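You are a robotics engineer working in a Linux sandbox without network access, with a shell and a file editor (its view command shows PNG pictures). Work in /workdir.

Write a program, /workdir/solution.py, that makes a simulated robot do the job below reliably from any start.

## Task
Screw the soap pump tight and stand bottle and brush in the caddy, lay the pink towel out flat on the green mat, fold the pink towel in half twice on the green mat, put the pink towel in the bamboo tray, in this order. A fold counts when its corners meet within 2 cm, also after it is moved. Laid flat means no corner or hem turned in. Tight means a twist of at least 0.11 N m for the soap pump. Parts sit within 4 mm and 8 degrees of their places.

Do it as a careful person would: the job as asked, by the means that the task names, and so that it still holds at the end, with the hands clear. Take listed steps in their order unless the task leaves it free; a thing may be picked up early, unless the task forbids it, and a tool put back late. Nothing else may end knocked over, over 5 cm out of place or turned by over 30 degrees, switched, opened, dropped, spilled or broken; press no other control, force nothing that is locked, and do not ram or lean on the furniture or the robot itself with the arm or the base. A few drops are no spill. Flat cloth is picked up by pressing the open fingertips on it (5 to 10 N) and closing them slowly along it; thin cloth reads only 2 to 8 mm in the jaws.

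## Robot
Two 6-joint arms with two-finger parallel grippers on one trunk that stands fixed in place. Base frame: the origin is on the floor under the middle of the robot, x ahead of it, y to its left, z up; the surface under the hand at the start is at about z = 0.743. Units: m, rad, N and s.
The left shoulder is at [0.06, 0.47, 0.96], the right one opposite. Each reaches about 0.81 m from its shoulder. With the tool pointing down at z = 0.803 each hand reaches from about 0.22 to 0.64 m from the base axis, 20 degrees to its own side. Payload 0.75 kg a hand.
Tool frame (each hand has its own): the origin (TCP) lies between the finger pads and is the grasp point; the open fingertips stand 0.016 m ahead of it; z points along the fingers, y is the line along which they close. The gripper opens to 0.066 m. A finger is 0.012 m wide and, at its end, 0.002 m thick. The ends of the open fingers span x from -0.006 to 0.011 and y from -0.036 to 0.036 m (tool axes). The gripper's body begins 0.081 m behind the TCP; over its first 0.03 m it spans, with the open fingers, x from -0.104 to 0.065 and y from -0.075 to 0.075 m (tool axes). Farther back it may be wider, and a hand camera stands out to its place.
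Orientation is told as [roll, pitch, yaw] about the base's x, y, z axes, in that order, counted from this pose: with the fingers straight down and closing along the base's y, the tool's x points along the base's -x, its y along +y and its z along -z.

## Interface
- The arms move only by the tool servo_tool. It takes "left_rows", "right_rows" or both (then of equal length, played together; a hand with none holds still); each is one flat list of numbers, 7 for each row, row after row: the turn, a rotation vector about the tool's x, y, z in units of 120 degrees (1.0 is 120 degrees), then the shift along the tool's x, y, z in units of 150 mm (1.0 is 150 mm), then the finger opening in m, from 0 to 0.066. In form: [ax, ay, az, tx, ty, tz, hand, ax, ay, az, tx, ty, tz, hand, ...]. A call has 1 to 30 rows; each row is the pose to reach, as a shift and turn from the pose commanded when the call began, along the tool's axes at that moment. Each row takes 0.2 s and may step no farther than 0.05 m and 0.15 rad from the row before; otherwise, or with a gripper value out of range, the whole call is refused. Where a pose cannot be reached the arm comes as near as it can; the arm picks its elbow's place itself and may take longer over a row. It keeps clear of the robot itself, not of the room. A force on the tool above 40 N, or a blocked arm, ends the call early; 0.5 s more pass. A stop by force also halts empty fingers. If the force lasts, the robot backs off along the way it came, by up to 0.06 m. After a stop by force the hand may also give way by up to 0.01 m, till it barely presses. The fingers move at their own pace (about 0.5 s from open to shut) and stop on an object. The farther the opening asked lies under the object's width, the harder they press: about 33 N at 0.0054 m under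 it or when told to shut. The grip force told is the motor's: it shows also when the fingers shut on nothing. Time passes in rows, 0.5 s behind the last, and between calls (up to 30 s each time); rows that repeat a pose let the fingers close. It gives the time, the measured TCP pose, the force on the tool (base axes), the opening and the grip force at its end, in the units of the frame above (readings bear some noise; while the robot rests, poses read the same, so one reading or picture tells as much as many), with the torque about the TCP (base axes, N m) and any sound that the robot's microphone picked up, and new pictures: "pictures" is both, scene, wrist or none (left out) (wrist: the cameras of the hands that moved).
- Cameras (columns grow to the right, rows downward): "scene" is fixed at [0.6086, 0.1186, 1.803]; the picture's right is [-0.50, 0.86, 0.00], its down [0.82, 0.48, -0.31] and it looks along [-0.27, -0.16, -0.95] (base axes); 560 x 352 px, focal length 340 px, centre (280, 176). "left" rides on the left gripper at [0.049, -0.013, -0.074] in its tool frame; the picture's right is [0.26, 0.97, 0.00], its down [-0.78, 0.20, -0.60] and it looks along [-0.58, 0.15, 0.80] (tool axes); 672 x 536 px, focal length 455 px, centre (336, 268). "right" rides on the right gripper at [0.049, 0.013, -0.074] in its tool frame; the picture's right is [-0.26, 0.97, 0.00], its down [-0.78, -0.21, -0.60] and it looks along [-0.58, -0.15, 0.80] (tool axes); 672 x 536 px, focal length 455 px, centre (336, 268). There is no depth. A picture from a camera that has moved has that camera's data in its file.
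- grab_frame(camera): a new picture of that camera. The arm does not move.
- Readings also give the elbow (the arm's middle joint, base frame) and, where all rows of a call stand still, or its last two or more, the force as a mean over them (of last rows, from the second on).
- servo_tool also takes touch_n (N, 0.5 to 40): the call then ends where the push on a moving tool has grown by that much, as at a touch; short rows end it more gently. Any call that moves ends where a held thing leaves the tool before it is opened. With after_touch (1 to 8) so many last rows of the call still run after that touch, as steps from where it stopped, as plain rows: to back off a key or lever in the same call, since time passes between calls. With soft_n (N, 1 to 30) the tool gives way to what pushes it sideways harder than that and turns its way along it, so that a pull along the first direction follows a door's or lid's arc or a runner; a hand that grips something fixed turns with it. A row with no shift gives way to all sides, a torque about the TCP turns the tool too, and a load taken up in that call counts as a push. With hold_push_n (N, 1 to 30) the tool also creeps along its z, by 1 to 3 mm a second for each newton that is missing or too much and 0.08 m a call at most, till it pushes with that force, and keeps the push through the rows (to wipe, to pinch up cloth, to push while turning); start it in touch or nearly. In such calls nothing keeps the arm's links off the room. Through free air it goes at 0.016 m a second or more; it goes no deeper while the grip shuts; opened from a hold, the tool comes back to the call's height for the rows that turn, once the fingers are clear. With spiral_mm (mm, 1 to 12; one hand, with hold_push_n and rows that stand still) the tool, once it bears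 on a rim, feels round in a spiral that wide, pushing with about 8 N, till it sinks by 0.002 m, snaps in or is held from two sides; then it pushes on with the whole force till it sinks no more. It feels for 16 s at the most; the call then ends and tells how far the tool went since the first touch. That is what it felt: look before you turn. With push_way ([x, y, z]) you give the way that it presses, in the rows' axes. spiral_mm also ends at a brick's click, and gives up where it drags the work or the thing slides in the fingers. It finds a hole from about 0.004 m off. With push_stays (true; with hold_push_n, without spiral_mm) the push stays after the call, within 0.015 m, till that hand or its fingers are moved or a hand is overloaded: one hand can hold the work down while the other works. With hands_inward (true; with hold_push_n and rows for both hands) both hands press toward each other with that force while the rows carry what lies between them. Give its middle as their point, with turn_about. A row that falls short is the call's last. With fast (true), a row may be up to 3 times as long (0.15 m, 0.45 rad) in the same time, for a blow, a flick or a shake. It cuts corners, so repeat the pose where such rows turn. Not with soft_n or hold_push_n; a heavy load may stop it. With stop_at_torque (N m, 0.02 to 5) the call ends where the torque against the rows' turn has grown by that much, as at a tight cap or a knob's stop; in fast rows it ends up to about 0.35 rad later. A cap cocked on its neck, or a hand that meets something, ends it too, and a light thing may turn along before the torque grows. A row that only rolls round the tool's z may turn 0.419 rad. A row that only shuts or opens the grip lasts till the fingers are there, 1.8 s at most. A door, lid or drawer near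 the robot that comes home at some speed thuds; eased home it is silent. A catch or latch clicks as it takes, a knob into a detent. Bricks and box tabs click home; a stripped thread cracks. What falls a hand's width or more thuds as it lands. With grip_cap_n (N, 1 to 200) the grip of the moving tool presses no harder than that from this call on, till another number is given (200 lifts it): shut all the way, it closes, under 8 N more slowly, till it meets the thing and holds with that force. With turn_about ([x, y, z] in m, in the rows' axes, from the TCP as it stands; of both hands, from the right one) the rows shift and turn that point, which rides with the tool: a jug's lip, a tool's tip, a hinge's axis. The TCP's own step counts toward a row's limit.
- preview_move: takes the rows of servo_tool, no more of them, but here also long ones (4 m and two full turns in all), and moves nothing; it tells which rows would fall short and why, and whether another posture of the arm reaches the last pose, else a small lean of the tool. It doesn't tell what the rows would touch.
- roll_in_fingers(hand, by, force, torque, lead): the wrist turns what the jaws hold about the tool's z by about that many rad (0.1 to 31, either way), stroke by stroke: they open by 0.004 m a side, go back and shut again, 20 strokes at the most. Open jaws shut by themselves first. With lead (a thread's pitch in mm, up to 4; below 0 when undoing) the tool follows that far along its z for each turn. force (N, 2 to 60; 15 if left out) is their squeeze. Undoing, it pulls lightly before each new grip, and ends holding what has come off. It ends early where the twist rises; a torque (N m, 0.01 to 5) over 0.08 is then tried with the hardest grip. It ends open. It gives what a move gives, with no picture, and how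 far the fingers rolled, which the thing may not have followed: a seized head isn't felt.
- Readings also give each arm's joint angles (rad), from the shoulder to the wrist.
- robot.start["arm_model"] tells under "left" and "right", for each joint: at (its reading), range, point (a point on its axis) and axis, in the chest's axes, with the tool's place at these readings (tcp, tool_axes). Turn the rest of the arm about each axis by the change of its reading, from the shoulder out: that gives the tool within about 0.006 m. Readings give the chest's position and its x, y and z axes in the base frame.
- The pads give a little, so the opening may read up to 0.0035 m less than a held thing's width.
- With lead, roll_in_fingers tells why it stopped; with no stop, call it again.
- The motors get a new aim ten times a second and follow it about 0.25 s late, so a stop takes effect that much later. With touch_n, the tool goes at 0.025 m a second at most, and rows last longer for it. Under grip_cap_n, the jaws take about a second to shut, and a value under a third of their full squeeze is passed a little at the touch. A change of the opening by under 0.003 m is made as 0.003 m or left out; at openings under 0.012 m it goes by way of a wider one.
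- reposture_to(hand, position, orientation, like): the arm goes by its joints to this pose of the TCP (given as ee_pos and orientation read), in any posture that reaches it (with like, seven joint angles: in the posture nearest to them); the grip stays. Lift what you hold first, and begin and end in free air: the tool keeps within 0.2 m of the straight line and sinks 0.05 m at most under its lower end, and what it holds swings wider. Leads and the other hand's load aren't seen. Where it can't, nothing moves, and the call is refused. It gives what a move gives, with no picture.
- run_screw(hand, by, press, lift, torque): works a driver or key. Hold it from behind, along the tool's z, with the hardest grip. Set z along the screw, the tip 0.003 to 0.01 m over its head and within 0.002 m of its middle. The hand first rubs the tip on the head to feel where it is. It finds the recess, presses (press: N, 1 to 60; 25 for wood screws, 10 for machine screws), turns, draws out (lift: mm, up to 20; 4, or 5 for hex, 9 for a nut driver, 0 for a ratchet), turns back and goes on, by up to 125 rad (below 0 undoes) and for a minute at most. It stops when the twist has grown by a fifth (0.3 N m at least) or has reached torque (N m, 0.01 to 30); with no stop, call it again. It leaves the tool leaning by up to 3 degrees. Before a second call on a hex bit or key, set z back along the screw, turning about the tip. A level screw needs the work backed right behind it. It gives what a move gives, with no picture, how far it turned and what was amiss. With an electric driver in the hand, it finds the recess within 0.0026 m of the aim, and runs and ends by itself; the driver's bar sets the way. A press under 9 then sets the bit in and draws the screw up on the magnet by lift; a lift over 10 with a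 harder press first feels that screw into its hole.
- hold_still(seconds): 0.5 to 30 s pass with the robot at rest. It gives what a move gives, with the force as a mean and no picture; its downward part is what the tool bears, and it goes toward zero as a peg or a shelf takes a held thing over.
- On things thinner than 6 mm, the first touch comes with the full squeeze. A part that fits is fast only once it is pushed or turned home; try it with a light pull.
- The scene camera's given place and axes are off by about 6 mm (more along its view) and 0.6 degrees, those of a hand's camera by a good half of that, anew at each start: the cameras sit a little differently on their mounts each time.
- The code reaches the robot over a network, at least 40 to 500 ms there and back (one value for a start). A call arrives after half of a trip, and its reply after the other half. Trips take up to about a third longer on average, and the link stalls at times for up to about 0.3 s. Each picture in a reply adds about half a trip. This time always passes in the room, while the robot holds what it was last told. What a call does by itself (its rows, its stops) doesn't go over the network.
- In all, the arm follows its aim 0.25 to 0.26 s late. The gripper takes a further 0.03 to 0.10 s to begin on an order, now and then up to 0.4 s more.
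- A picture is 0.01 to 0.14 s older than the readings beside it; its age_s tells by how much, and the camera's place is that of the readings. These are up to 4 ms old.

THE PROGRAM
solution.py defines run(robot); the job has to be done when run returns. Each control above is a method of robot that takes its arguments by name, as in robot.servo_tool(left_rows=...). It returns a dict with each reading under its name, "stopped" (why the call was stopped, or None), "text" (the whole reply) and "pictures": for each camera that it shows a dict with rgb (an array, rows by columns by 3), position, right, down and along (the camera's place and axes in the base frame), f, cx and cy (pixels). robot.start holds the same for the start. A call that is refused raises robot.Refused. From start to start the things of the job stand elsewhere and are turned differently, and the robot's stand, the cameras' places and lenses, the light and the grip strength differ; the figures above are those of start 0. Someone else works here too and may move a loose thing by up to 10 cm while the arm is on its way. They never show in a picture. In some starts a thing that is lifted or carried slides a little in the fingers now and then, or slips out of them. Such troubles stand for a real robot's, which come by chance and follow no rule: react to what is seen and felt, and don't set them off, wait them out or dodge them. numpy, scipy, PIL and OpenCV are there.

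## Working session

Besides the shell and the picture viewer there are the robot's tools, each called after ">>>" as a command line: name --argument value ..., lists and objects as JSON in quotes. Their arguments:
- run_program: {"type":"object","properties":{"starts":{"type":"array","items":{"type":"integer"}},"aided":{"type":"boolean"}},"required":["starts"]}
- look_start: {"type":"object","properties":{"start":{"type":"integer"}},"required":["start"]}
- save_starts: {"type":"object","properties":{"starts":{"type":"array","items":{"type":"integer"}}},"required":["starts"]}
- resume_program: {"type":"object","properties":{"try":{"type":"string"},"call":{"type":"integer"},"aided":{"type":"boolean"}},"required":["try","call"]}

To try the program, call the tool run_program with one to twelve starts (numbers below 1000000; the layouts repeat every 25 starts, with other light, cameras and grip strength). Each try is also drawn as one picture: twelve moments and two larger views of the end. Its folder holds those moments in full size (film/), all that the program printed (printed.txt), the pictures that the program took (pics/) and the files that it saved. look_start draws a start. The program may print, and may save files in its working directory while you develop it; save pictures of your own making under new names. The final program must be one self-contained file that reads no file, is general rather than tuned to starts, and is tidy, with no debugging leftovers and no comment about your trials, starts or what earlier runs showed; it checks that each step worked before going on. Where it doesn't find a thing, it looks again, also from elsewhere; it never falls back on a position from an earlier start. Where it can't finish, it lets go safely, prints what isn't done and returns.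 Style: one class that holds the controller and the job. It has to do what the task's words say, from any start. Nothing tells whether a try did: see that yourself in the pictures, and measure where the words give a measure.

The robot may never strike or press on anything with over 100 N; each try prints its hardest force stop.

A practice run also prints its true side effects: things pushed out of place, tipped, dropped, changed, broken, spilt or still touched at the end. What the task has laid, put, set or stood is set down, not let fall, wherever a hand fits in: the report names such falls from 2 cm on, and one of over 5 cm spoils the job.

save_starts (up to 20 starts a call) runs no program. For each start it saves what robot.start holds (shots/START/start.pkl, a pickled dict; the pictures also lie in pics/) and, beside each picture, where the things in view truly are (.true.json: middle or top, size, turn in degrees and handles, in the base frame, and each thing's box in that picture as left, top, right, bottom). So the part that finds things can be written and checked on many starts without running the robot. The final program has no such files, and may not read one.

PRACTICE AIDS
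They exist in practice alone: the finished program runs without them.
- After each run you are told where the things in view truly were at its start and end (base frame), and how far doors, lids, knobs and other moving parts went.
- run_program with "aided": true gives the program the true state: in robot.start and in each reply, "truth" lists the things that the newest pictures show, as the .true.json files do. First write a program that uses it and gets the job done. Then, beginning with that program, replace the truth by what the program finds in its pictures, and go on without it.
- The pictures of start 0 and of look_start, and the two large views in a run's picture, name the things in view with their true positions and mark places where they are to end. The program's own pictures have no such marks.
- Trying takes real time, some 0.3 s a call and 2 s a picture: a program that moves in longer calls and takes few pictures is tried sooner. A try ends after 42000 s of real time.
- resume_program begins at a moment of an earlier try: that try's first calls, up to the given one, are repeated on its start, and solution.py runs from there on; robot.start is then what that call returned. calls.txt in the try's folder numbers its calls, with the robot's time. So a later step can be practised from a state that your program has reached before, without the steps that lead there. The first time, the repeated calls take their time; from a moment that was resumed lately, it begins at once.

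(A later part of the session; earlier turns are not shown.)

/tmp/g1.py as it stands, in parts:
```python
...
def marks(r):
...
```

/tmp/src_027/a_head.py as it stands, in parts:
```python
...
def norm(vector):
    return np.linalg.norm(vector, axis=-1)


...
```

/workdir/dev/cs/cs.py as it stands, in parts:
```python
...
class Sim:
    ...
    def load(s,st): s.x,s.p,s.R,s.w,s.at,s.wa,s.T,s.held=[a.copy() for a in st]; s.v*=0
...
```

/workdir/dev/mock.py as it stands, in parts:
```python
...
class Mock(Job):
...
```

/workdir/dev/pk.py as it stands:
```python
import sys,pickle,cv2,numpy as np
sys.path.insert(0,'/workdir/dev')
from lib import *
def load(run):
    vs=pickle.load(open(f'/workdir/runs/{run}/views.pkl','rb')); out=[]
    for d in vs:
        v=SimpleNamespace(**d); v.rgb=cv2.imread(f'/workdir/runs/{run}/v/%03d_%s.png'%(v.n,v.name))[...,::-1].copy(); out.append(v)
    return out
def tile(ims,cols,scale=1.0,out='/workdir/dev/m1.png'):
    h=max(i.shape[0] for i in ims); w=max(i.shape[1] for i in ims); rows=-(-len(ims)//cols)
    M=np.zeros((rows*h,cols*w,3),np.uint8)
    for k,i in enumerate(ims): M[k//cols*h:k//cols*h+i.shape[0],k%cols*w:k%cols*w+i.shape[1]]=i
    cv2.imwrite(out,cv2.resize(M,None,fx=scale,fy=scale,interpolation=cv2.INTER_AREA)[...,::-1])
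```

```bash
cd /workdir; cat /tmp/g1.py; cat /tmp/n1.py; for r in runs/027_*; do echo == $r; grep -E "FLAT|FOLD|TRAY|RETRY|TIMEUP|STACK" $r/printed.txt | cut -c1-230; done
```

```text
import re,glob,sys,ast,numpy as np
f=lambda a:str(np.int32(np.round(a)).tolist()).replace(' ','')
def marks(r):
    out=[]
    for l in open(r+'/log.txt'):
        m=re.match(r'\[ *([\d.]+)\] (\S+) ?(.*)',l)
        if not m: continue
        if m[2].startswith('@'):
            C,T,W=ast.literal_eval(m[3]); out.append((m[2][1:],float(m[1]),np.array(C),{h:np.array(t) for h,t in T.items()},W))
        else: out.append((m[2],float(m[1]),m[3]))
    return out
if __name__=='__main__':
  for r in sorted(glob.glob('/workdir/runs/%s_*'%sys.argv[1])):
    M=marks(r); order=None
    for i,m in enumerate(M):
        if m[0]=='order': order=ast.literal_eval(m[2])
        if m[0]=='shift' and m[2].startswith('2'):
            chk=[x for x in M[:i] if x[0]=='check'][-1]; seq=[]
            for x in M[i:]:
                if x[0] in('shut','lifted','over','pinned','opened','check'): seq.append(x)
                if x[0]=='check': break
            if len(seq)<6: continue
            sh=ast.literal_eval(m[2][m[2].index('{'):]); print(r[-3:],m[2][2:m[2].index('{')])
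            for h,t,b in (('left',2,3),('right',1,0)):
                C0=chk[2][order]; s=''
                for x in seq:
                    C=x[2][order]
                    s+=' %s T%s B%s'%(x[0][:3],f(np.r_[(C[t]-C0[t])[:2],C[t,2]-743]),f(np.r_[(C[b]-C0[b])[:2],C[b,2]-743])) if x[0] in('shut','over','opened','check') else ''
                print('   ',h[0],'want',f(sh[h]),'z0',f(C0[[t,b],2]-743),'w',seq[1][4][h],s)
import sys; sys.path.insert(0,'/tmp')
from g1 import *
for run in sys.argv[1:]:
  for r in sorted(glob.glob('/workdir/runs/%s_*'%run)):
    M=marks(r); order=None
    for i,m in enumerate(M):
        if m[0]=='order':
            order=ast.literal_eval(m[2]); laid=M[i-1][2]
            seq={}
            for x in M[i:]:
                if x[0] in('flat','shut','lifted','check') and x[0] not in seq: seq[x[0]]=x
                if x[0] in('FOLD1','check'): break
            if len(seq)<4: continue
            s=r[-3:]+' '+laid.ljust(8)
            F=seq['flat'][2][order]
            s+=' len %3.0f %3.0f wid %3.0f %3.0f |'%(F[2,0]-F[3,0],F[1,0]-F[0,0],F[3,1]-F[0,1],F[2,1]-F[1,1])
            for h,t,b in (('left',2,3),('right',1,0)):
                S,L,C=(seq[k] for k in('shut','lifted','check'))
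                s+=' %s tip-c0 %-9s c-tip %-12s w%4.1f base %-7s err %-12s|'%(h[0],f((S[3][h]-F[t])[:2]),f(L[2][order][t]-L[3][h]),L[4][h],f((C[2][order][b]-F[b])[:2]),f(C[2][order][t]-C[2][order][b]))
            print(s)
== runs/027_start213
[  0.0 r   0] STACK (-0.28, 200)
[201.0 r 652] RETRY RuntimeError('the soap pump does not go into its place') ['screw_on_pump', 'put_on_pump', 'seat']
[721.2 r4276] FLAT 0.97 -1
[743.7 r4444] FOLD1 [[-5, -18, 19], [11, -4, 20]]
[777.7 r4686] FOLD2 15.0 [[0, 0, 0], [9, -4, 8], [6, -3, 13], [15, 0, 26]]
[836.3 r5198] TRAY 4.5 [[0, 0, 0], [-1, -1, 5], [2, 0, 14], [1, 3, 21]]
== runs/027_start214
[  0.0 r   0] STACK (0.0, 10)
[120.4 r 347] RETRY RuntimeError('there is no room to hold the soap pump') ['screw_on_pump', 'put_on_pump', 'take', '<lambda>', 'collar_grip']
[125.7 r 361] RETRY RuntimeError('there is no room to hold the soap pump') ['screw_on_pump', 'put_on_pump', 'take', '<lambda>', 'collar_grip']
[130.9 r 376] RETRY RuntimeError('there is no room to hold the soap pump') ['screw_on_pump', 'put_on_pump', 'take', '<lambda>', 'collar_grip']
[136.1 r 389] RETRY RuntimeError('there is no room to hold the soap pump') ['screw_on_pump', 'put_on_pump', 'take', '<lambda>', 'collar_grip']
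== runs/027_start215
[  0.0 r   0] STACK (-0.28, 10)
[448.4 r2157] FLAT 0.97 -1
[471.5 r2298] FOLD1 [[-5, -6, 10], [-1, -6, 16]]
[506.7 r2533] FOLD2 16.8 [[0, 0, 0], [-3, -4, 6], [5, -16, 14], [5, -3, 22]]
[554.9 r2910] TRAY 23.7 [[0, 0, 0], [14, 9, 11], [21, 11, 14], [6, 16, 30]]
[554.9 r2910] RETRY RuntimeError('the corners of the folded towel have shifted') ['put_towel_away', 'stow', 'stow', 'check_stowed']
[763.3 r5081] RETRY RuntimeError('the towel slipped from the fingers') ['put_towel_away', 'spread_towel', 'shake_out', 'take_diagonal', 'side_by_side']
[913.7 r6454] FLAT 0.98 1
[937.8 r6607] FOLD1 [[-15, -16, 16], [-10, 11, 16]]
[973.2 r6818] FOLD2 28.2 [[0, 0, 0], [-11, 12, 12], [5, 1, 18], [17, 9, 25]]
[973.2 r6818] RETRY RuntimeError('the corners of the folded towel lie 29 mm apart') ['put_towel_away', 'fold_across', 'fold_across', 'check_fold']
[1003.5 r7016] TIMEUP
== runs/027_start216
[  0.0 r   0] STACK (0.0, 200)
[480.6 r2202] FLAT 0.97 -1
[505.1 r2357] FOLD1 [[17, -3, 17], [12, -1, 23]]
[541.4 r2571] FOLD2 22.6 [[0, 0, 0], [7, -1, 10], [15, -7, 18], [-1, 9, 26]]
[597.3 r2926] TRAY 296.7 [[0, 0, 0], [-19, 63, 9], [-89, 283, -18], [-101, 201, -18]]
[597.3 r2926] RETRY RuntimeError('the towel does not lie folded within the tray') ['put_towel_away', 'stow', 'stow', 'check_stowed']
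[742.8 r4198] RETRY RuntimeError("the towel's corners could not be picked up") ['put_towel_away', 'spread_towel', 'lay_again', 'lift_edge']
[818.5 r4717] FLAT 0.99 -1
[842.6 r4902] FOLD1 [[0, -10, 20], [-2, -5, 15]]
[879.0 r5152] FOLD2 11.7 [[0, 0, 0], [-4, -5, 6], [-6, -10, 11], [-4, 0, 24]]
[936.8 r5632] TRAY 17.1 [[0, 0, 0], [9, 3, 2], [17, -2, 4], [11, 2, 17]]
== runs/027_start217
[  0.0 r   0] STACK (-0.28, 200)
[462.9 r2304] FLAT 0.98 -1
[486.9 r2459] FOLD1 [[3, -8, 19], [5, 4, 20]]
[519.9 r2701] FOLD2 5.8 [[0, 0, 0], [1, 4, 7], [3, 0, 13], [3, 5, 22]]
[567.6 r2998] TRAY 18.4 [[0, 0, 0], [-7, 3, 7], [-5, 8, 19], [-9, 16, 29]]
== runs/027_start218
[  0.0 r   0] STACK (0.0, 10)
[477.5 r2528] FLAT 0.99 1
[500.1 r2688] FOLD1 [[-16, -11, 13], [8, -5, 14]]
[533.7 r2904] FOLD2 18.7 [[0, 0, 0], [9, -3, 7], [4, -7, 13], [18, -5, 23]]
[578.8 r3225] TRAY 18.4 [[0, 0, 0], [1, 13, 2], [10, 10, 5], [7, 17, 15]]
[578.8 r3225] RETRY RuntimeError('the corners of the folded towel have shifted') ['put_towel_away', 'stow', 'stow', 'check_stowed']
[746.9 r5072] RETRY RuntimeError('the towel slipped from the fingers') ['put_towel_away', 'spread_towel', 'shake_out', 'take_diagonal', 'side_by_side']
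[821.9 r5695] RETRY RuntimeError('the towel slipped from the fingers') ['put_towel_away', 'spread_towel', 'shake_out', 'take_diagonal', 'side_by_side']
[951.1 r7050] TIMEUP
== runs/027_start219
[  0.0 r   0] STACK (-0.28, 10)
[ 49.6 r 147] RETRY RuntimeError('the soap bottle slipped from the fingers') ['screw_on_pump', 'put_on_pump', 'fetch_bottle', 'put_down', 'carry', 'check_hold']
[ 79.6 r 223] RETRY RuntimeError('the soap bottle was not found') ['screw_on_pump', 'put_on_pump', 'locate']
[105.7 r 296] RETRY RuntimeError('the soap bottle was not found') ['screw_on_pump', 'put_on_pump', 'locate']
[132.6 r 361] RETRY RuntimeError('the soap bottle was not found') ['screw_on_pump', 'put_on_pump', 'locate']
== runs/027_start220
[  0.0 r   0] STACK (0.0, 200)
[184.8 r 591] RETRY RuntimeError('the soap pump does not go into its place') ['screw_on_pump', 'put_on_pump', 'seat']
[579.5 r2802] FLAT 0.98 1
[596.7 r2903] FOLD1 [[288, -2, 0], [294, 8, -1]]
[596.7 r2903] RETRY RuntimeError("the towel's corners could not be picked up") ['put_towel_away', 'fold_long', 'fold_long', 'lift_edge']
[610.8 r2935] FLAT 0.99 1
[633.1 r3069] FOLD1 [[-21, -17, 13], [11, -5, 19]]
[667.2 r3273] FOLD2 25.5 [[0, 0, 0], [8, -6, 12], [4, 1, 16], [25, 5, 30]]
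[667.2 r3273] RETRY RuntimeError('the corners of the folded towel lie 30 mm apart') ['put_towel_away', 'fold_across', 'fold_across', 'check_fold']
[844.3 r4916] FLAT 0.98 -1
[866.6 r5084] FOLD1 [[-2, -9, 18], [-1, 5, 6]]
[899.9 r5331] FOLD2 13.0 [[0, 0, 0], [-2, 2, 5], [-1, 2, 12], [5, 12, 28]]
[949.5 r5745] TRAY 20.0 [[0, 0, 0], [-3, -14, 6], [-2, -12, 12], [-16, -12, 19]]
[949.5 r5745] RETRY RuntimeError('the corners of the folded towel have shifted') ['put_towel_away', 'stow', 'stow', 'check_stowed']
[1096.7 r7418] RETRY RuntimeError('the towel could not be moved') ['put_towel_away', 'spread_towel', 'shake_out', 'take_diagonal', 'take_lowest_corner', 'carry_cloth']
[1098.0 r7439] TIMEUP
== runs/027_start221
[  0.0 r   0] STACK (-0.28, 200)
[480.3 r2268] FLAT 0.99 -1
[504.9 r2432] FOLD1 [[1, -3, 14], [-9, 3, 15]]
[541.8 r2670] FOLD2 15.3 [[0, 0, 0], [-11, 2, 5], [-6, -7, 13], [-9, 8, 22]]
[600.8 r3069] TRAY 187.1 [[0, 0, 0], [172, -51, -2], [180, -51, 7], [169, -49, 17]]
== runs/027_start222
[  0.0 r   0] STACK (0.0, 10)
[507.8 r2378] FLAT 0.98 -1
[532.1 r2528] FOLD1 [[-1, -7, 13], [-6, 7, 5]]
[568.1 r2783] FOLD2 21.5 [[0, 0, 0], [-8, 7, 4], [0, -13, 9], [-2, 8, 26]]
[568.1 r2783] RETRY RuntimeError('the corners of the folded towel lie 24 mm apart') ['put_towel_away', 'fold_across', 'fold_across', 'check_fold']
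[721.9 r4008] FLAT 0.98 1
[746.0 r4173] FOLD1 [[2, -6, 17], [0, 7, 14]]
[781.9 r4436] FOLD2 8.1 [[0, 0, 0], [-1, 8, 7], [1, 3, 15], [-1, 8, 25]]
[841.2 r4918] TRAY 12.0 [[0, 0, 0], [-6, 7, 8], [-5, 2, 18], [-6, -5, 19]]
== runs/027_start223
[  0.0 r   0] STACK (-0.28, 10)
[497.6 r2321] FLAT 0.97 -1
[524.0 r2494] FOLD1 [[0, -7, 4], [2, 0, 19]]
[561.6 r2765] FOLD2 16.1 [[0, 0, 0], [-1, 1, 8], [7, -13, 18], [4, 2, 20]]
[618.7 r3111] TRAY 12.2 [[0, 0, 0], [-5, -8, 15], [2, 2, 26], [-6, 1, 31]]
== runs/027_start224
[  0.0 r   0] STACK (0.0, 200)
[537.9 r2442] FLAT 1.0 -1
[565.3 r2615] FOLD1 [[-7, -12, 13], [4, -13, 6]]
[605.4 r2928] FOLD2 21.6 [[0, 0, 0], [2, -4, 5], [-5, -21, 4], [13, -9, 26]]
[605.4 r2928] RETRY RuntimeError('the corners of the folded towel lie 22 mm apart') ['put_towel_away', 'fold_across', 'fold_across', 'check_fold']
[926.9 r6047] FLAT 0.99 -1
[953.3 r6264] FOLD1 [[0, -15, 20], [24, -10, 24]]
[953.3 r6264] RETRY RuntimeError('the corners of the folded towel lie 39 mm apart') ['put_towel_away', 'fold_long', 'fold_long', 'check_fold']
[1053.2 r7022] TIMEUP
```

```bash
cd /workdir; python3 /tmp/n1.py $(cd runs; ls -d 027_* 025_*) 2>&1 | cut -c1-250 | head -70
```

```text
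(no output)
```

```bash
cd /workdir; head -30 runs/027_start219/log.txt | cut -c1-260; sed -n 1,60p runs/027_start219/calls.txt | cut -c1-200 | tail -28; cat /tmp/b.py; python3 - <<'E'
import pickle
vs=pickle.load(open('/workdir/runs/027_start219/views.pkl','rb'))
for d in vs[10:30]:
    print(d['n'],d['name'],d['t'],[(t['name'],t['centre'],t['yaw'],t['tilt']) for t in d['truth'] or [] if t['name'] in('soap bottle',)])
E
```

```text
[  0.0] STACK (-0.28, 10)
[ 31.6]   see caddy [345.6, 371.8, 740.0] tilt 0 err [2.6, -1.2, 0.0] q 0.00 
[ 31.6]   see soap bottle [571.7, 348.7, 740.0] tilt 0 err [4.7, -7.3, 0.0] q 0.00 
[ 31.6]   see brush [479.6, 398.6, 740.0] tilt 0 err [0.6, -1.4, -0.0] q 0.00 
[ 31.6]   see soap pump [653.3, 310.0, 759.5] tilt 103 err [1.9, -3.7, 0.5] q 0.00 
[ 35.9]   see soap bottle [568.2, 353.7, 740.0] tilt 0 err [1.2, -2.3, -0.0] q 0.00 
[ 38.6]   see soap bottle [567.8, 353.4, 740.0] tilt 0 err [0.9, -2.6, -0.0] q 0.90 
[ 39.7]   see soap bottle [566.8, 353.3, 740.0] tilt 0 err [-0.2, -2.7, -0.0] q 0.86 
[ 42.7]   see soap bottle [568.6, 353.7, 738.9] tilt 0 err [1.7, -2.3, -1.1] q 0.86 
[ 46.6] grip soap bottle 47.9 [ 2.4  0.8 60.6]
[ 49.6] left 20 at [478.2 233.9 821.7] err [167.1 206.    3. ] F [6.8, -3.3, 1.7] w 8.3 stopped in row 9 (left hand): the held thing left the tool; the commanded pose is now the measured one
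[ 49.6] RETRY RuntimeError('the soap bottle slipped from the fingers') ['screw_on_pump', 'put_on_pump', 'fetch_bottle', 'put_down', 'carry', 'check_hold']
[ 49.6] TOWEL [[643, -334, 743], [724, -270, 743], [697, -122, 743], [691, -294, 807]] 0.18 0.823 tips [[475, 235, 805], [265, -586, 1064]] [8.3, 66.0]
[ 57.3]   see soap bottle NONE
[ 60.7]   see soap bottle [528.2, 219.0, 743.0] tilt 0 err [14.2, -42.0, 29.0] q 0.00 
[ 64.2]   see soap bottle NONE
[ 66.6]   see soap bottle NONE
[ 68.1]   see soap bottle NONE
[ 70.3]   see soap bottle NONE
[ 72.2]   see soap bottle NONE
[ 74.2]   see soap bottle NONE
[ 75.9]   see soap bottle NONE
[ 77.9]   see soap bottle NONE
[ 79.6]   see soap bottle NONE
[ 79.6] RETRY RuntimeError('the soap bottle was not found') ['screw_on_pump', 'put_on_pump', 'locate']
[ 79.6] TOWEL [[643, -334, 743], [724, -270, 743], [697, -122, 743], [691, -294, 807]] 0.18 0.823 tips [[399, 102, 942], [265, -585, 1065]] [65.6, 66.0]
[ 83.3]   see soap bottle NONE
[ 86.9]   see soap bottle [528.5, 219.1, 743.0] tilt 0 err [14.5, -41.9, 29.0] q 0.00 
[ 90.4]   see soap bottle NONE
[ 92.8]   see soap bottle NONE
33 46.6 s servo_tool
34 49.6 s servo_tool
35 49.8 s grab_frame
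36 51.5 s servo_tool
37 53.0 s servo_tool
38 54.0 s servo_tool
39 55.5 s servo_tool
40 56.4 s reposture_to
41 57.3 s servo_tool
42 57.4 s grab_frame
43 60.7 s servo_tool
44 60.8 s grab_frame
45 64.2 s servo_tool
46 64.4 s grab_frame
47 66.6 s servo_tool
48 66.8 s grab_frame
49 68.1 s servo_tool
50 68.3 s grab_frame
51 70.3 s servo_tool
52 70.5 s grab_frame
53 72.2 s servo_tool
54 72.4 s grab_frame
55 74.2 s servo_tool
56 74.3 s grab_frame
57 75.9 s servo_tool
58 76.1 s grab_frame
59 77.9 s servo_tool
60 78.0 s grab_frame
import sys; sys.path.insert(0,"/workdir/dev")
from pk import *
run=sys.argv[1]; ns=[int(a) for a in sys.argv[2].split(',')]; cols=int(sys.argv[3]) if len(sys.argv)>3 else 3; sc=float(sys.argv[4]) if len(sys.argv)>4 else .8
vs=load(run); ims=[]
for n in ns:
    v=vs[n]; im=v.rgb.copy()
    if v.name=='scene':
        c=project(v,np.array([.39,-.08,.78])); x,y=int(c[0]),int(c[1]); im=cv2.resize(im[max(y-107,0):y+107,max(x-134,0):x+134],None,fx=2.5,fy=2.5,interpolation=cv2.INTER_CUBIC)
    cv2.putText(im,f'{run} t{v.t:.0f} {v.name} n{v.n}',(5,20),0,.7,(255,255,0),2); ims.append(im)
tile(ims,cols,sc)
10 scene 31.6 [('soap bottle', [0.567, 0.356, 0.794], 103.0, 0)]
11 scene 31.6 [('soap bottle', [0.567, 0.356, 0.794], 103.0, 0)]
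12 left 35.9 [('soap bottle', [0.567, 0.356, 0.794], 103.0, 0)]
13 left 38.6 [('soap bottle', [0.567, 0.356, 0.794], 103.0, 0)]
14 left 39.7 [('soap bottle', [0.567, 0.356, 0.794], 103.0, 0)]
15 left 42.7 [('soap bottle', [0.567, 0.356, 0.794], 103.0, 0)]
16 scene 49.6 [('soap bottle', [0.514, 0.261, 0.768], -174.0, 90)]
17 left 57.3 [('soap bottle', [0.514, 0.261, 0.768], -174.0, 90)]
18 scene 60.7 [('soap bottle', [0.514, 0.261, 0.768], -174.0, 90)]
19 left 64.2 [('soap bottle', [0.514, 0.261, 0.768], -174.0, 90)]
20 left 66.6 [('soap bottle', [0.514, 0.261, 0.768], -174.0, 90)]
21 left 68.1 [('soap bottle', [0.514, 0.261, 0.768], -174.0, 90)]
22 left 70.3 [('soap bottle', [0.514, 0.261, 0.768], -174.0, 90)]
23 left 72.2 [('soap bottle', [0.514, 0.261, 0.768], -174.0, 90)]
24 left 74.2 [('soap bottle', [0.514, 0.261, 0.768], -174.0, 90)]
25 left 75.9 [('soap bottle', [0.514, 0.261, 0.768], -174.0, 90)]
26 left 77.9 [('soap bottle', [0.514, 0.261, 0.768], -174.0, 90)]
27 left 79.6 [('soap bottle', [0.514, 0.261, 0.768], -174.0, 90)]
28 scene 79.6 [('soap bottle', [0.514, 0.261, 0.768], -174.0, 90)]
29 left 83.3 [('soap bottle', [0.514, 0.261, 0.768], -174.0, 90)]
```

```bash
cd /workdir; grep -l -i "slipped from" runs/*/printed.txt | while read f; do grep -H -i -E "(bottle|pump|brush) slipped" $f | cut -c1-200; done; grep -H -i -E "not found" runs/*/printed.txt | cut -c1-160 | head -20; cat /tmp/n2.py
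```

```text
runs/016_start0/printed.txt:[ 31.8 r 121] FAIL the soap bottle slipped from the fingers
runs/021_start4/printed.txt:[281.0 r1266] RETRY the brush slipped from the fingers
runs/027_start219/printed.txt:[ 49.6 r 147] RETRY RuntimeError('the soap bottle slipped from the fingers') ['screw_on_pump', 'put_on_pump', 'fetch_bottle', 'put_down', 'carry', 'check_hold']
runs/027_start219/printed.txt:Attempt 1 to screw the soap pump tight failed: the soap bottle slipped from the fingers.
runs/013_start1/printed.txt:[155.1 r1517] FAIL the towel's corners were not found
runs/015_start11/printed.txt:[229.6 r1171] FAIL the soap bottle was not found
runs/017_start1/printed.txt:[212.7 r1230] RETRY the soap bottle was not found
runs/017_start1/printed.txt:[214.3 r1235] RETRY the soap bottle was not found
runs/017_start1/printed.txt:[238.1 r1343] RETRY the soap bottle was not found
runs/017_start1/printed.txt:[261.8 r1457] RETRY the soap bottle was not found
runs/017_start1/printed.txt:[285.6 r1566] RETRY the soap bottle was not found
runs/017_start1/printed.txt:[287.3 r1573] FAIL the soap bottle was not found
runs/017_start36/printed.txt:[425.2 r2625] RETRY the soap bottle with its pump was not found
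runs/017_start36/printed.txt:[458.7 r2761] RETRY the soap bottle with its pump was not found
runs/017_start36/printed.txt:[491.4 r2886] RETRY the soap bottle with its pump was not found
runs/017_start36/printed.txt:[524.2 r3024] RETRY the soap bottle with its pump was not found
runs/017_start36/printed.txt:[526.2 r3032] FAIL the soap bottle with its pump was not found
runs/017_start9/printed.txt:[364.7 r1886] RETRY the soap bottle with its pump was not found
runs/017_start9/printed.txt:[400.4 r2011] RETRY the soap bottle with its pump was not found
runs/017_start9/printed.txt:[436.0 r2133] RETRY the soap bottle with its pump was not found
runs/017_start9/printed.txt:[471.9 r2264] RETRY the soap bottle with its pump was not found
runs/017_start9/printed.txt:[474.2 r2269] FAIL the soap bottle with its pump was not found
runs/020_start105/printed.txt:[223.2 r2915] RETRY the towel's corners were not found
runs/020_start108/printed.txt:[261.9 r3112] RETRY the towel's corners were not found
import re,glob,ast,numpy as np
for r in sorted(glob.glob('/workdir/runs/0[12]*')):
    try: L=open(r+'/log.txt').read().split('\n')
    except: continue
    out=[]
    for i,l in enumerate(L):
        if 'settled' in l and i+1<len(L) and "pump'" in L[i+1] and 'ottle' in L[i+1]:
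            g=re.findall(r"\('[^']*', (\[[^]]*\]), ([-\d.]+), (\d+)\)",L[i+1])
            p,b=[np.array(ast.literal_eval(x[0]),float) for x in g]; a=np.radians(float(g[0][1])-90)
            n=np.array([np.cos(a),np.sin(a)]); e=(p-b)[:2]-5.5*n
            s=[x for x in L[i:i+8] if 'sunk' in x]
            if int(g[0][2])<=2 and s: out.append('e(%.1f,%.1f) yaw %s z%d sunk %s'%(*e,g[0][1],p[2]-b[2],s[0].split('sunk')[1]))
    if out: print(r[-12:],' ; '.join(out))
```

```bash
cd /workdir/dev; python3 /tmp/b.py 027_start219 17,18,19,23,24,12 3 0.7; cp m1.png m2.png; python3 - <<'E'
import pickle
vs=pickle.load(open('/workdir/runs/021_start4/views.pkl','rb'))
for d in vs[50:70]:
    print(d['n'],d['name'],d['t'],[(t['name'],t['centre'],t['yaw'],t['tilt']) for t in d['truth'] or [] if t['name'] in('nail brush',)])
E
python3 /tmp/b.py 021_start4 55,56,57,58,59,60 3 0.7
```

```text
50 left 261.2 [('nail brush', [0.651, 0.266, 0.773], -64.0, 0)]
51 left 263.3 [('nail brush', [0.651, 0.266, 0.773], -64.0, 0)]
52 left 266.4 [('nail brush', [0.651, 0.266, 0.773], -64.0, 0)]
53 left 267.4 [('nail brush', [0.651, 0.266, 0.773], -64.0, 0)]
54 left 269.7 [('nail brush', [0.651, 0.266, 0.773], -64.0, 0)]
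55 left 288.7 [('nail brush', [0.512, 0.31, 0.759], 80.0, 90)]
56 left 290.0 [('nail brush', [0.512, 0.31, 0.759], 80.0, 90)]
57 scene 291.9 [('nail brush', [0.512, 0.31, 0.759], 80.0, 90)]
58 left 294.8 [('nail brush', [0.512, 0.31, 0.759], 80.0, 90)]
59 left 296.6 [('nail brush', [0.512, 0.31, 0.759], 80.0, 90)]
60 left 297.9 [('nail brush', [0.512, 0.31, 0.759], 80.0, 90)]
61 left 299.8 [('nail brush', [0.512, 0.31, 0.759], 80.0, 90)]
62 left 301.7 [('nail brush', [0.512, 0.31, 0.759], 80.0, 90)]
63 left 303.4 [('nail brush', [0.512, 0.31, 0.759], 80.0, 90)]
64 left 304.9 [('nail brush', [0.512, 0.31, 0.759], 80.0, 90)]
65 left 306.6 [('nail brush', [0.512, 0.31, 0.759], 80.0, 90)]
66 left 308.1 [('nail brush', [0.512, 0.31, 0.759], 80.0, 90)]
67 left 312.2 [('nail brush', [0.512, 0.31, 0.759], 80.0, 90)]
68 left 313.5 [('nail brush', [0.512, 0.31, 0.759], 80.0, 90)]
69 scene 316.6 [('nail brush', [0.512, 0.31, 0.759], 80.0, 90)]
```

View /workdir/dev/m2.png

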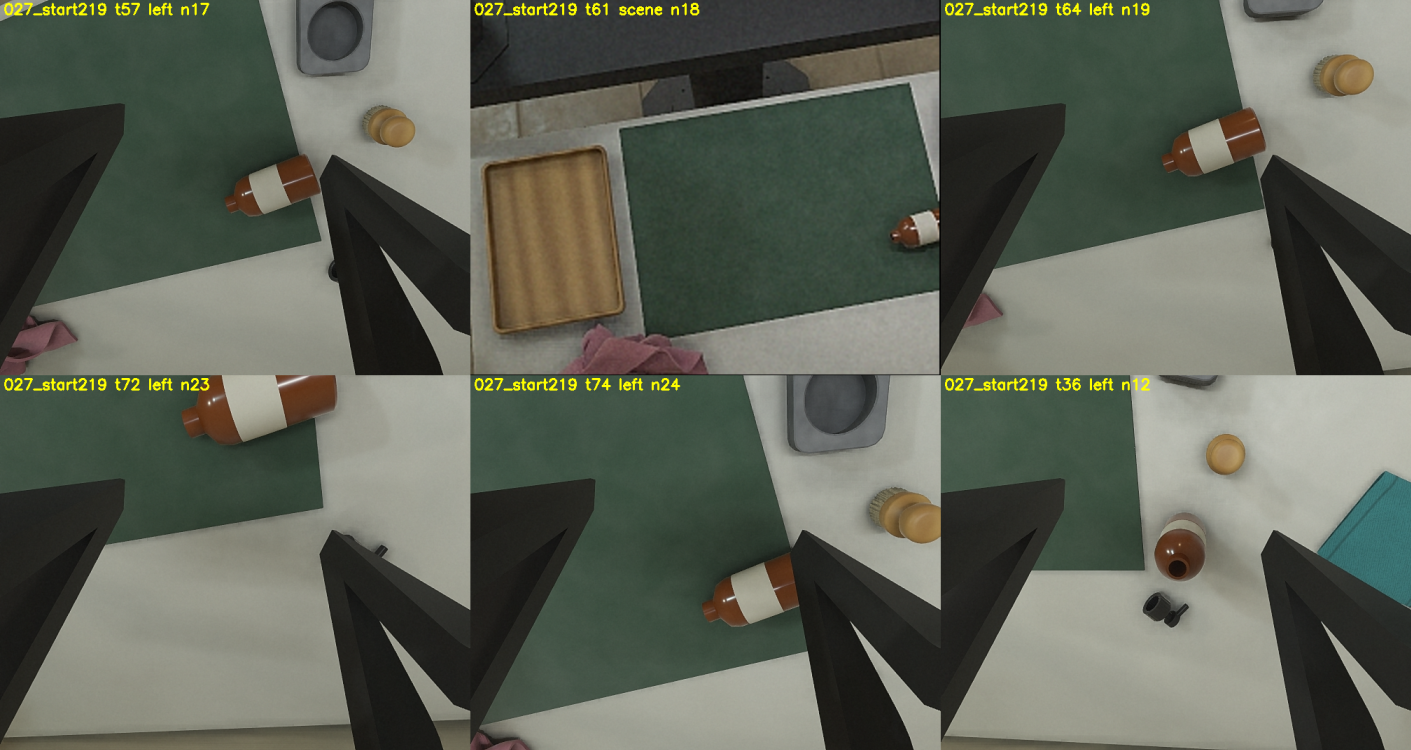

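View /workdir/dev/m1.png

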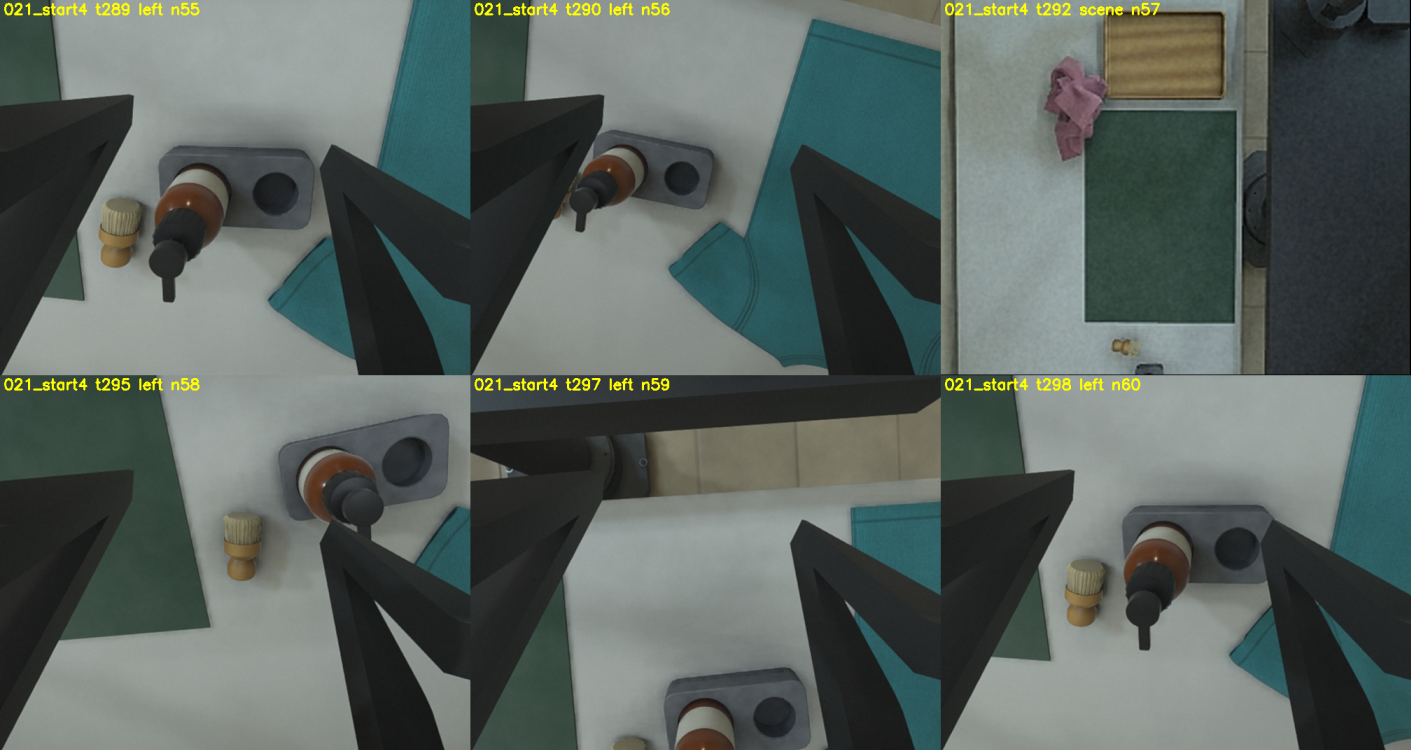

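```bash
cd /workdir; python3 - <<'E'
import json,glob,pickle,numpy as np,os
for st in range(25):
    T={}
    for f in glob.glob(f'/workdir/shots/{st}/pics/*.true.json'):
        T.update({t['name']:t for t in json.load(open(f))['things']})
    c=T.get('stone caddy'); m=T['green mat']['top']
    print(st,'mat',m[:2],'caddy',c and (c['centre'][:2],c['yaw']),end=' | ' if st%2==0 else '\n')
print()
for r in sorted(glob.glob('runs/0[12]*')):
    if not os.path.exists(r+'/views.pkl'): continue
    vs=pickle.load(open(r+'/views.pkl','rb')); last={}; out=[]
    for d in vs:
        for t in d.get('truth') or []:
            n=t['name']
            if n in('stone caddy','bamboo tray','green mat'):
                p=np.array(t.get('centre') or t.get('top'))[:2]
                if n in last and np.linalg.norm(p-last[n])>.012: out.append((n,d['t'],last[n].tolist(),p.tolist()))
                last[n]=p
    if out: print(r,out[:3])
E
python3 -c "
import sys; sys.path.insert(0,'/workdir/dev')
from mock import *
j=Mock(); print(j.arm['left'].links)"
```

```text
0 mat [0.38, -0.005] caddy ([0.323, 0.336], -95.0) | 1 mat [0.38, -0.005] caddy ([0.296, 0.326], -91.0)
2 mat [0.38, -0.005] caddy ([0.318, 0.327], -92.0) | 3 mat [0.43, -0.005] caddy ([0.351, 0.332], -110.0)
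4 mat [0.43, -0.005] caddy ([0.452, 0.424], -177.0) | 5 mat [0.38, -0.005] caddy ([0.284, 0.33], -97.0)
6 mat [0.38, -0.005] caddy ([0.283, 0.34], -65.0) | 7 mat [0.38, 0.045] caddy ([0.318, 0.373], -94.0)
8 mat [0.38, -0.005] caddy ([0.291, 0.32], -91.0) | 9 mat [0.38, -0.005] caddy ([0.294, 0.362], -110.0)
10 mat [0.38, -0.005] caddy ([0.296, 0.337], -92.0) | 11 mat [0.38, -0.005] caddy ([0.281, 0.33], -104.0)
12 mat [0.38, -0.005] caddy ([0.285, 0.321], -86.0) | 13 mat [0.38, -0.005] caddy ([0.299, 0.344], -98.0)
14 mat [0.43, 0.045] caddy ([0.34, 0.373], -91.0) | 15 mat [0.38, -0.005] caddy ([0.314, 0.31], -91.0)
16 mat [0.38, -0.005] caddy ([0.307, 0.307], 81.0) | 17 mat [0.38, -0.005] caddy ([0.285, 0.326], -92.0)
18 mat [0.43, 0.045] caddy ([0.345, 0.356], -90.0) | 19 mat [0.43, 0.045] caddy ([0.343, 0.373], -104.0)
20 mat [0.38, -0.005] caddy ([0.278, 0.308], -91.0) | 21 mat [0.38, -0.005] caddy ([0.3, 0.315], -90.0)
22 mat [0.38, 0.045] caddy ([0.329, 0.428], -113.0) | 23 mat [0.38, -0.005] caddy ([0.286, 0.34], -96.0)
24 mat [0.38, -0.005] caddy ([0.308, 0.333], -87.0) | 
runs/020_start101 [('bamboo tray', 279.1, [0.37, -0.395], [0.359, -0.409])]
runs/020_start103 [('bamboo tray', 334.8, [0.42, -0.398], [0.352, -0.391])]
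runs/022_start109 [('bamboo tray', 429.5, [0.374, -0.393], [0.4, -0.359])]
runs/022_start118 [('bamboo tray', 565.8, [0.421, -0.348], [0.426, -0.359])]
runs/024_start114 [('bamboo tray', 134.6, [0.42, -0.345], [0.426, -0.359])]
runs/027_start217 [('bamboo tray', 438.8, [0.37, -0.395], [0.373, -0.408])]
namespace(shoulder=array([0.06, 0.47, 0.96]), upper=np.float64(0.3058840793503317), bend=np.float64(0.19579033480956376), fore=np.float64(0.30005234543325937), hand=np.float64(0.19971714998967918), sense=array([-1.,  1.,  1., -1.,  1., -1.]), limits=array([[-3.054,  3.054],
       [-1.815,  1.222],
       [ 0.035,  3.107],
       [-3.054,  3.054],
       [-1.833,  2.199],
       [-3.054,  3.054]]))
```

```bash
cd /workdir; cat > /tmp/p1.py <<'E'
import sys; sys.path.insert(0,'/tmp')
from g1 import *
for r in sorted(glob.glob('/workdir/runs/%s_*'%sys.argv[1])):
    M=marks(r); order=None
    for i,m in enumerate(M):
        if m[0]=='order': order=ast.literal_eval(m[2])
        if m[0]=='STACK': st=m[2]
        if m[0]=='before':
            s=r[-3:]+' '
            for x in M[i:]:
                if x[0]=='press': s+=' P'+x[2].split(']')[0]+']'
                if x[0] in('before','shut','lifted','hanging','over','moved'):
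                    C=x[2][order]; D=np.linalg.norm(C[:,None,:2]-C[:,:2],axis=2).max()
                    D3=np.linalg.norm(C-x[3]['right'],axis=1)
                    s+=' | %s w%.1f %s'%(x[0][:4],x[4]['right'] if x[0] not in('before','moved') else 0, f(D3) if x[0] not in('before','moved') else '%.0f'%D)
                if x[0] in('moved','RETRY'): break
            print(s)
E
python3 /tmp/p1.py 027; cat > /tmp/p2.py <<'E'
import sys; sys.path.insert(0,'/tmp')
from g1 import *
for r in sorted(glob.glob('/workdir/runs/%s_*'%sys.argv[1])):
    M=marks(r); order=None
    for i,m in enumerate(M):
        if m[0]=='order': order=ast.literal_eval(m[2]); n=0; laid=M[i-1][2]
        if m[0]=='gap' and not m[2].startswith('tray'):
            n+=1
            if n>2: continue
            h=m[2].split()[0]; top,outer,base,seen,known,gap=ast.literal_eval(m[2][m[2].index('['):]); C=M[i+1][2][order]
            t,b=(2,3) if h=='left' else (1,0)
            print(r[-3:],laid[-2:],h[0],'true top-base',f((C[t]-C[b])[:2]),'seen',f(seen),'known',f(known),'gap',gap,'top err',f((top-C[t])[:2]),'base err',f((base-C[b])[:2]))
E
python3 /tmp/p2.py 027; python3 /tmp/n1.py 027 025 | cut -c1-220
```

```text
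213  | befo w0.0 15 P[2.4] | shut w8.2 [21,25,39,40] | lift w8.2 [22,25,39,39] | hang w7.6 [22,24,35,40] | over w6.7 [17,23,32,41] | move w0.0 4
215  | befo w0.0 17 P[2.2] | shut w7.7 [12,20,22,36] | lift w7.7 [11,20,22,36] | hang w7.4 [10,16,20,35] | over w5.6 [11,18,23,44] | move w0.0 24
216  | befo w0.0 23 P[2.] | shut w7.0 [19,11,13,38] | lift w7.0 [19,11,13,39] | hang w7.0 [18,10,13,228] | over w5.2 [18,62,288,218] | move w0.0 297
216  | befo w0.0 12 P[4.6] | shut w8.0 [15,20,27,29] | lift w8.0 [15,19,27,29] | hang w7.6 [13,18,25,27] | over w7.0 [13,14,17,27] | move w0.0 17
217  | befo w0.0 6 P[1.5] | shut w37.0 [23,21,26,33] | lift w8.6 [23,23,32,39] | hang w7.9 [24,22,34,40] | over w4.3 [20,21,39,46] | move w0.0 18
218  | befo w0.0 19 P[0.9] | shut w9.0 [14,13,25,39] | lift w7.3 [13,13,25,39] | hang w7.0 [13,13,25,42] | over w6.7 [18,14,26,43] | move w0.0 18
220  | befo w0.0 13 P[0.] | shut w8.8 [30,35,36,40] | lift w8.8 [29,34,36,39] | hang w8.8 [28,35,37,40] | over w8.0 [27,34,30,40] | move w0.0 20
221  | befo w0.0 15 P[-0.2] | shut w7.1 [8,17,23,33] | lift w7.1 [7,17,24,33] | hang w7.0 [6,16,23,35] | over w6.3 [176,12,17,34] | move w0.0 187
222  | befo w0.0 8 P[1.9] | shut w10.2 [19,11,29,28] | lift w9.9 [18,12,30,27] | hang w9.9 [18,13,30,28] | over w8.8 [20,15,29,31] | move w0.0 12
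223  | befo w0.0 16 P[3.] | shut w6.2 [20,19,24,28] | lift w6.2 [19,20,23,27] | hang w6.2 [18,20,24,29] | over w5.0 [10,19,29,37] | move w0.0 12
213 -1 l true top-base [-5,-18] seen [0,19] known [-8,14] gap 20.3 top err [-1,-1] base err [1,-5]
213 -1 r true top-base [11,-4] seen [10,1] known [-2,1] gap 10.2 top err [-2,-1] base err [11,-7]
215 -1 l true top-base [-5,-6] seen [0,8] known [-3,9] gap 8.9 top err [-2,-1] base err [-4,3]
215 -1 r true top-base [-1,-6] seen [2,1] known [-6,2] gap 6.4 top err [-2,0] base err [3,-8]
215  1 l true top-base [-15,-16] seen [1,16] known [-10,15] gap 18.9 top err [-4,0] base err [-9,-1]
215  1 r true top-base [-10,11] seen [1,11] known [-3,12] gap 11.6 top err [-2,0] base err [-9,0]
216 -1 l true top-base [17,-3] seen [16,6] known [9,5] gap 16.9 top err [1,4] base err [9,6]
216 -1 r true top-base [12,-1] seen [12,2] known [6,2] gap 12.0 top err [5,2] base err [11,-1]
216 -1 l true top-base [0,-10] seen [1,13] known [-2,11] gap 12.9 top err [0,1] base err [2,2]
216 -1 r true top-base [-2,-5] seen [1,1] known [-4,-3] gap 5.2 top err [5,2] base err [7,1]
217 -1 l true top-base [3,-8] seen [4,12] known [-2,12] gap 12.2 top err [4,-2] base err [8,2]
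217 -1 r true top-base [5,4] seen [3,4] known [-3,10] gap 5.2 top err [0,-2] base err [8,-8]
218  1 l true top-base [-16,-11] seen [0,12] known [-8,9] gap 14.6 top err [-5,-2] base err [-13,-4]
218  1 r true top-base [8,-5] seen [7,0] known [7,-2] gap 7.4 top err [-3,-1] base err [-2,-4]
220  1 l true top-base [-21,-17] seen [0,13] known [-16,16] gap 20.4 top err [0,1] base err [-5,0]
220  1 r true top-base [11,-5] seen [10,0] known [11,-3] gap 10.5 top err [4,1] base err [4,-1]
220 -1 l true top-base [-2,-9] seen [2,11] known [0,10] gap 10.6 top err [0,0] base err [-3,1]
220 -1 r true top-base [-1,5] seen [0,4] known [-5,5] gap 6.7 top err [5,0] base err [9,0]
221 -1 l true top-base [1,-3] seen [0,3] known [-2,3] gap 3.3 top err [0,2] base err [3,2]
221 -1 r true top-base [-9,3] seen [0,0] known [-6,1] gap 6.3 top err [1,0] base err [-2,2]
222 -1 l true top-base [-1,-7] seen [1,7] known [-7,8] gap 9.3 top err [-5,2] base err [1,2]
222 -1 r true top-base [-6,7] seen [1,10] known [-5,10] gap 10.9 top err [-3,4] base err [-4,1]
222  1 l true top-base [2,-6] seen [4,7] known [9,10] gap 7.6 top err [-4,2] base err [-11,5]
222  1 r true top-base [0,7] seen [1,6] known [7,3] gap 6.3 top err [-4,1] base err [-11,5]
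223 -1 l true top-base [0,-7] seen [1,11] known [-6,13] gap 12.4 top err [2,-2] base err [8,4]
223 -1 r true top-base [2,0] seen [0,1] known [-1,7] gap 1.5 top err [4,1] base err [7,-6]
224 -1 l true top-base [-7,-12] seen [0,11] known [0,8] gap 11.1 top err [2,-1] base err [-4,-6]
224 -1 r true top-base [4,-13] seen [3,0] known [-8,-5] gap 8.9 top err [-8,2] base err [4,-6]
224 -1 l true top-base [0,-15] seen [0,15] known [0,13] gap 15.4 top err [2,-2] base err [2,-4]
224 -1 r true top-base [24,-10] seen [38,0] known [28,-5] gap 38.8 top err [8,-2] base err [4,-7]
213 0.97 -1  len 290 283 wid 425 437 | l tip-c0 [-45,-21] c-tip [1,14,-2]    w 6.5 base [5,6]   err [-5,-18,19] | r tip-c0 [-43,20]  c-tip [1,-16,1]    w 8.6 base [-3,-2] err [11,-4,20]  |
215 0.97 -1  len 289 293 wid 411 438 | l tip-c0 [-48,-20] c-tip [4,15,1]     w 6.5 base [7,6]   err [-5,-6,10]  | r tip-c0 [-49,23]  c-tip [4,-15,-1]   w 6.2 base [3,-7]  err [-1,-6,16]  |
215 0.98 1   len 284 292 wid 436 428 | l tip-c0 [-52,-21] c-tip [3,13,3]     w 4.0 base [13,0]  err [-15,-16,16]| r tip-c0 [-47,21]  c-tip [2,-13,2]    w 7.4 base [16,0]  err [-10,11,16] |
216 0.97 -1  len 288 289 wid 425 437 | l tip-c0 [-41,-14] c-tip [0,12,1]     w 4.0 base [-2,2]  err [17,-3,17]  | r tip-c0 [-37,22]  c-tip [-6,-14,-2]  w 4.0 base [0,-1]  err [12,-1,23]  |
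216 0.99 -1  len 291 292 wid 428 438 | l tip-c0 [-44,-17] c-tip [0,8,0]      w 4.8 base [6,3]   err [0,-10,20]  | r tip-c0 [-41,25]  c-tip [0,-26,-2]   w 8.6 base [4,-3]  err [-2,-5,15]  |
217 0.98 -1  len 290 293 wid 416 435 | l tip-c0 [-38,-27] c-tip [-5,19,4]    w 4.0 base [4,4]   err [3,-8,19]   | r tip-c0 [-45,23]  c-tip [-2,-7,0]    w 4.3 base [4,-5]  err [5,4,20]    |
218 0.99 1   len 292 293 wid 436 430 | l tip-c0 [-55,-20] c-tip [6,18,2]     w 7.8 base [13,-1] err [-16,-11,13]| r tip-c0 [-52,20]  c-tip [4,-19,5]    w 3.9 base [5,0]   err [8,-5,14]   |
220 0.99 1   len 288 294 wid 435 425 | l tip-c0 [-47,-13] c-tip [-1,9,1]     w 4.0 base [10,1]  err [-21,-17,13]| r tip-c0 [-42,21]  c-tip [-2,-20,5]   w 3.6 base [6,2]   err [11,-5,19]  |
220 0.98 -1  len 294 293 wid 425 438 | l tip-c0 [-39,-18] c-tip [0,14,4]     w 4.8 base [11,6]  err [-2,-9,18]  | r tip-c0 [-42,24]  c-tip [-2,-13,16]  w 4.4 base [3,-3]  err [-1,5,6]    |
221 0.99 -1  len 294 293 wid 428 438 | l tip-c0 [-39,-25] c-tip [1,20,2]     w 3.9 base [5,3]   err [1,-3,14]   | r tip-c0 [-46,22]  c-tip [1,-16,-1]   w 6.9 base [8,-4]  err [-9,3,15]   |
222 0.98 -1  len 295 290 wid 426 438 | l tip-c0 [-48,-19] c-tip [5,13,-1]    w 8.0 base [8,6]   err [-1,-7,13]  | r tip-c0 [-49,17]  c-tip [4,-15,0]    w 6.4 base [4,-2]  err [-6,7,5]    |
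222 0.98 1   len 291 293 wid 436 423 | l tip-c0 [-45,-19] c-tip [5,13,0]     w 5.0 base [15,0]  err [2,-6,17]   | r tip-c0 [-57,16]  c-tip [5,-15,1]    w 8.6 base [8,1]   err [0,7,14]    |
223 0.97 -1  len 289 289 wid 411 436 | l tip-c0 [-40,-17] c-tip [0,8,16]     w 6.2 base [5,7]   err [0,-7,4]    | r tip-c0 [-40,18]  c-tip [-7,-14,0]   w 8.4 base [5,-7]  err [2,0,19]    |
224 1.0 -1   len 292 291 wid 427 439 | l tip-c0 [-46,-27] c-tip [-3,12,-2]   w 3.8 base [10,6]  err [-7,-12,13] | r tip-c0 [-50,21]  c-tip [2,-20,-12]  w 6.5 base [-2,-1] err [4,-13,6]   |
224 0.99 -1  len 293 286 wid 429 439 | l tip-c0 [-48,-23] c-tip [-3,14,2]    w 4.9 base [4,3]   err [0,-15,20]  | r tip-c0 [-50,16]  c-tip [13,-15,-3]  w 5.3 base [-1,0]  err [24,-10,24] |
100 flat1 time 321.6 len 285 291 wid 423 438 | l tip-c0 [-50,-20] c-tip [5,14,-3]    w 9.6 base [1,5]   err [-4,-12,9]  | r tip-c0 [-50,16]  c-tip [5,-11,-2]   w 6.3 base [5,-4]  err [3,6,21]    |
101 flat0 time 140.2 len 292 294 wid 419 438 | l tip-c0 [-45,-17] c-tip [4,7,1]      w 6.5 base [14,8]  err [-4,-25,19] | r tip-c0 [-49,21]  c-tip [5,-23,-2]   w 6.8 base [1,-2]  err [2,-1,7]    |
101 flat1 time 406.1 len 294 291 wid 419 435 | l tip-c0 [-48,-15] c-tip [5,11,2]     w 6.8 base [11,6]  err [-5,-18,20] | r tip-c0 [-43,22]  c-tip [3,-16,2]    w 7.2 base [13,-8] err [-1,3,21]   |
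102 flat0 time 170.4 len 290 291 wid 434 426 | l tip-c0 [-44,-17] c-tip [0,15,1]     w 3.8 base [9,1]   err [-2,-10,11] | r tip-c0 [-44,21]  c-tip [-5,-20,4]   w 4.5 base [3,1]   err [8,-6,13]   |
103 flat1 time 427.9 len 290 295 wid 435 427 | l tip-c0 [-47,-20] c-tip [5,17,4]     w 4.9 base [6,0]   err [-7,-9,8]   | r tip-c0 [-54,25]  c-tip [4,-22,11]   w 6.3 base [6,0]   err [-1,-6,6]   |
104 flat0 time 201.3 len 290 288 wid 425 437 | l tip-c0 [-46,-26] c-tip [1,20,-2]    w 7.2 base [6,4]   err [-5,-19,19] | r tip-c0 [-45,11]  c-tip [6,-2,17]    w 4.8 base [3,-3]  err [-3,-2,5]   |
105 flat0 time 227.5 len 290 293 wid 425 438 | l tip-c0 [-53,-19] c-tip [8,15,-3]    w 6.5 base [6,6]   err [-8,-13,11] | r tip-c0 [-51,24]  c-tip [7,-18,5]    w 5.6 base [8,-5]  err [-2,5,17]   |
119 flat1 time 214.8 len 290 296 wid 437 426 | l tip-c0 [-46,-19] c-tip [2,17,3]     w 6.1 base [9,1]   err [1,-12,11]  | r tip-c0 [-46,16]  c-tip [3,-14,1]    w 4.2 base [10,3]  err [3,-3,16]   |
120 flat0 time 239.4 len 292 287 wid 423 437 | l tip-c0 [-47,-15] c-tip [0,10,-2]    w 7.0 base [5,4]   err [0,-15,20]  | r tip-c0 [-42,21]  c-tip [-2,-16,1]   w 8.6 base [1,-5]  err [5,6,18]    |
121 flat0 time 139.8 len 293 294 wid 414 435 | l tip-c0 [-42,-16] c-tip [0,6,14]     w 6.7 base [5,4]   err [-5,-10,3]  | r tip-c0 [-48,16]  c-tip [-1,-13,8]   w 4.8 base [1,-3]  err [0,3,7]     |
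121 flat1 time 478.2 len 288 282 wid 406 436 | l tip-c0 [-45,-14] c-tip [1,12,-1]    w 7.4 base [1,1]   err [3,-5,16]   | r tip-c0 [-43,19]  c-tip [-1,-13,2]   w 8.6 base [-3,-14] err [10,-5,14]  |
122 flat0 time 184.4 len 296 290 wid 426 440 | l tip-c0 [-50,-16] c-tip [6,12,-1]    w 8.7 base [10,4]  err [-10,-17,14]| r tip-c0 [-48,29]  c-tip [5,-20,5]    w 4.0 base [7,-6]  err [0,1,15]    |
123 flat0 time 300.9 len 290 289 wid 425 438 | l tip-c0 [-43,-20] c-tip [-2,15,0]    w 8.3 base [2,2]   err [2,-9,18]   | r tip-c0 [-41,21]  c-tip [-5,-17,1]   w 8.8 base [0,-3]  err [10,-4,18]  |
124 flat0 time 112.6 len 293 288 wid 417 437 | l tip-c0 [-43,-22] c-tip [-2,11,7]    w 5.1 base [3,4]   err [1,-21,15]  | r tip-c0 [-48,18]  c-tip [9,-14,8]    w 6.6 base [0,-2]  err [9,2,11]    |
124 flat1 time 513.8 len 293 294 wid 435 424 | l tip-c0 [-45,-20] c-tip [-2,17,0]    w 5.9 base [7,0]   err [3,-13,22]  | r tip-c0 [-43,11]  c-tip [6,-8,1]     w 6.6 base [9,1]   err [13,-4,14]  |
```

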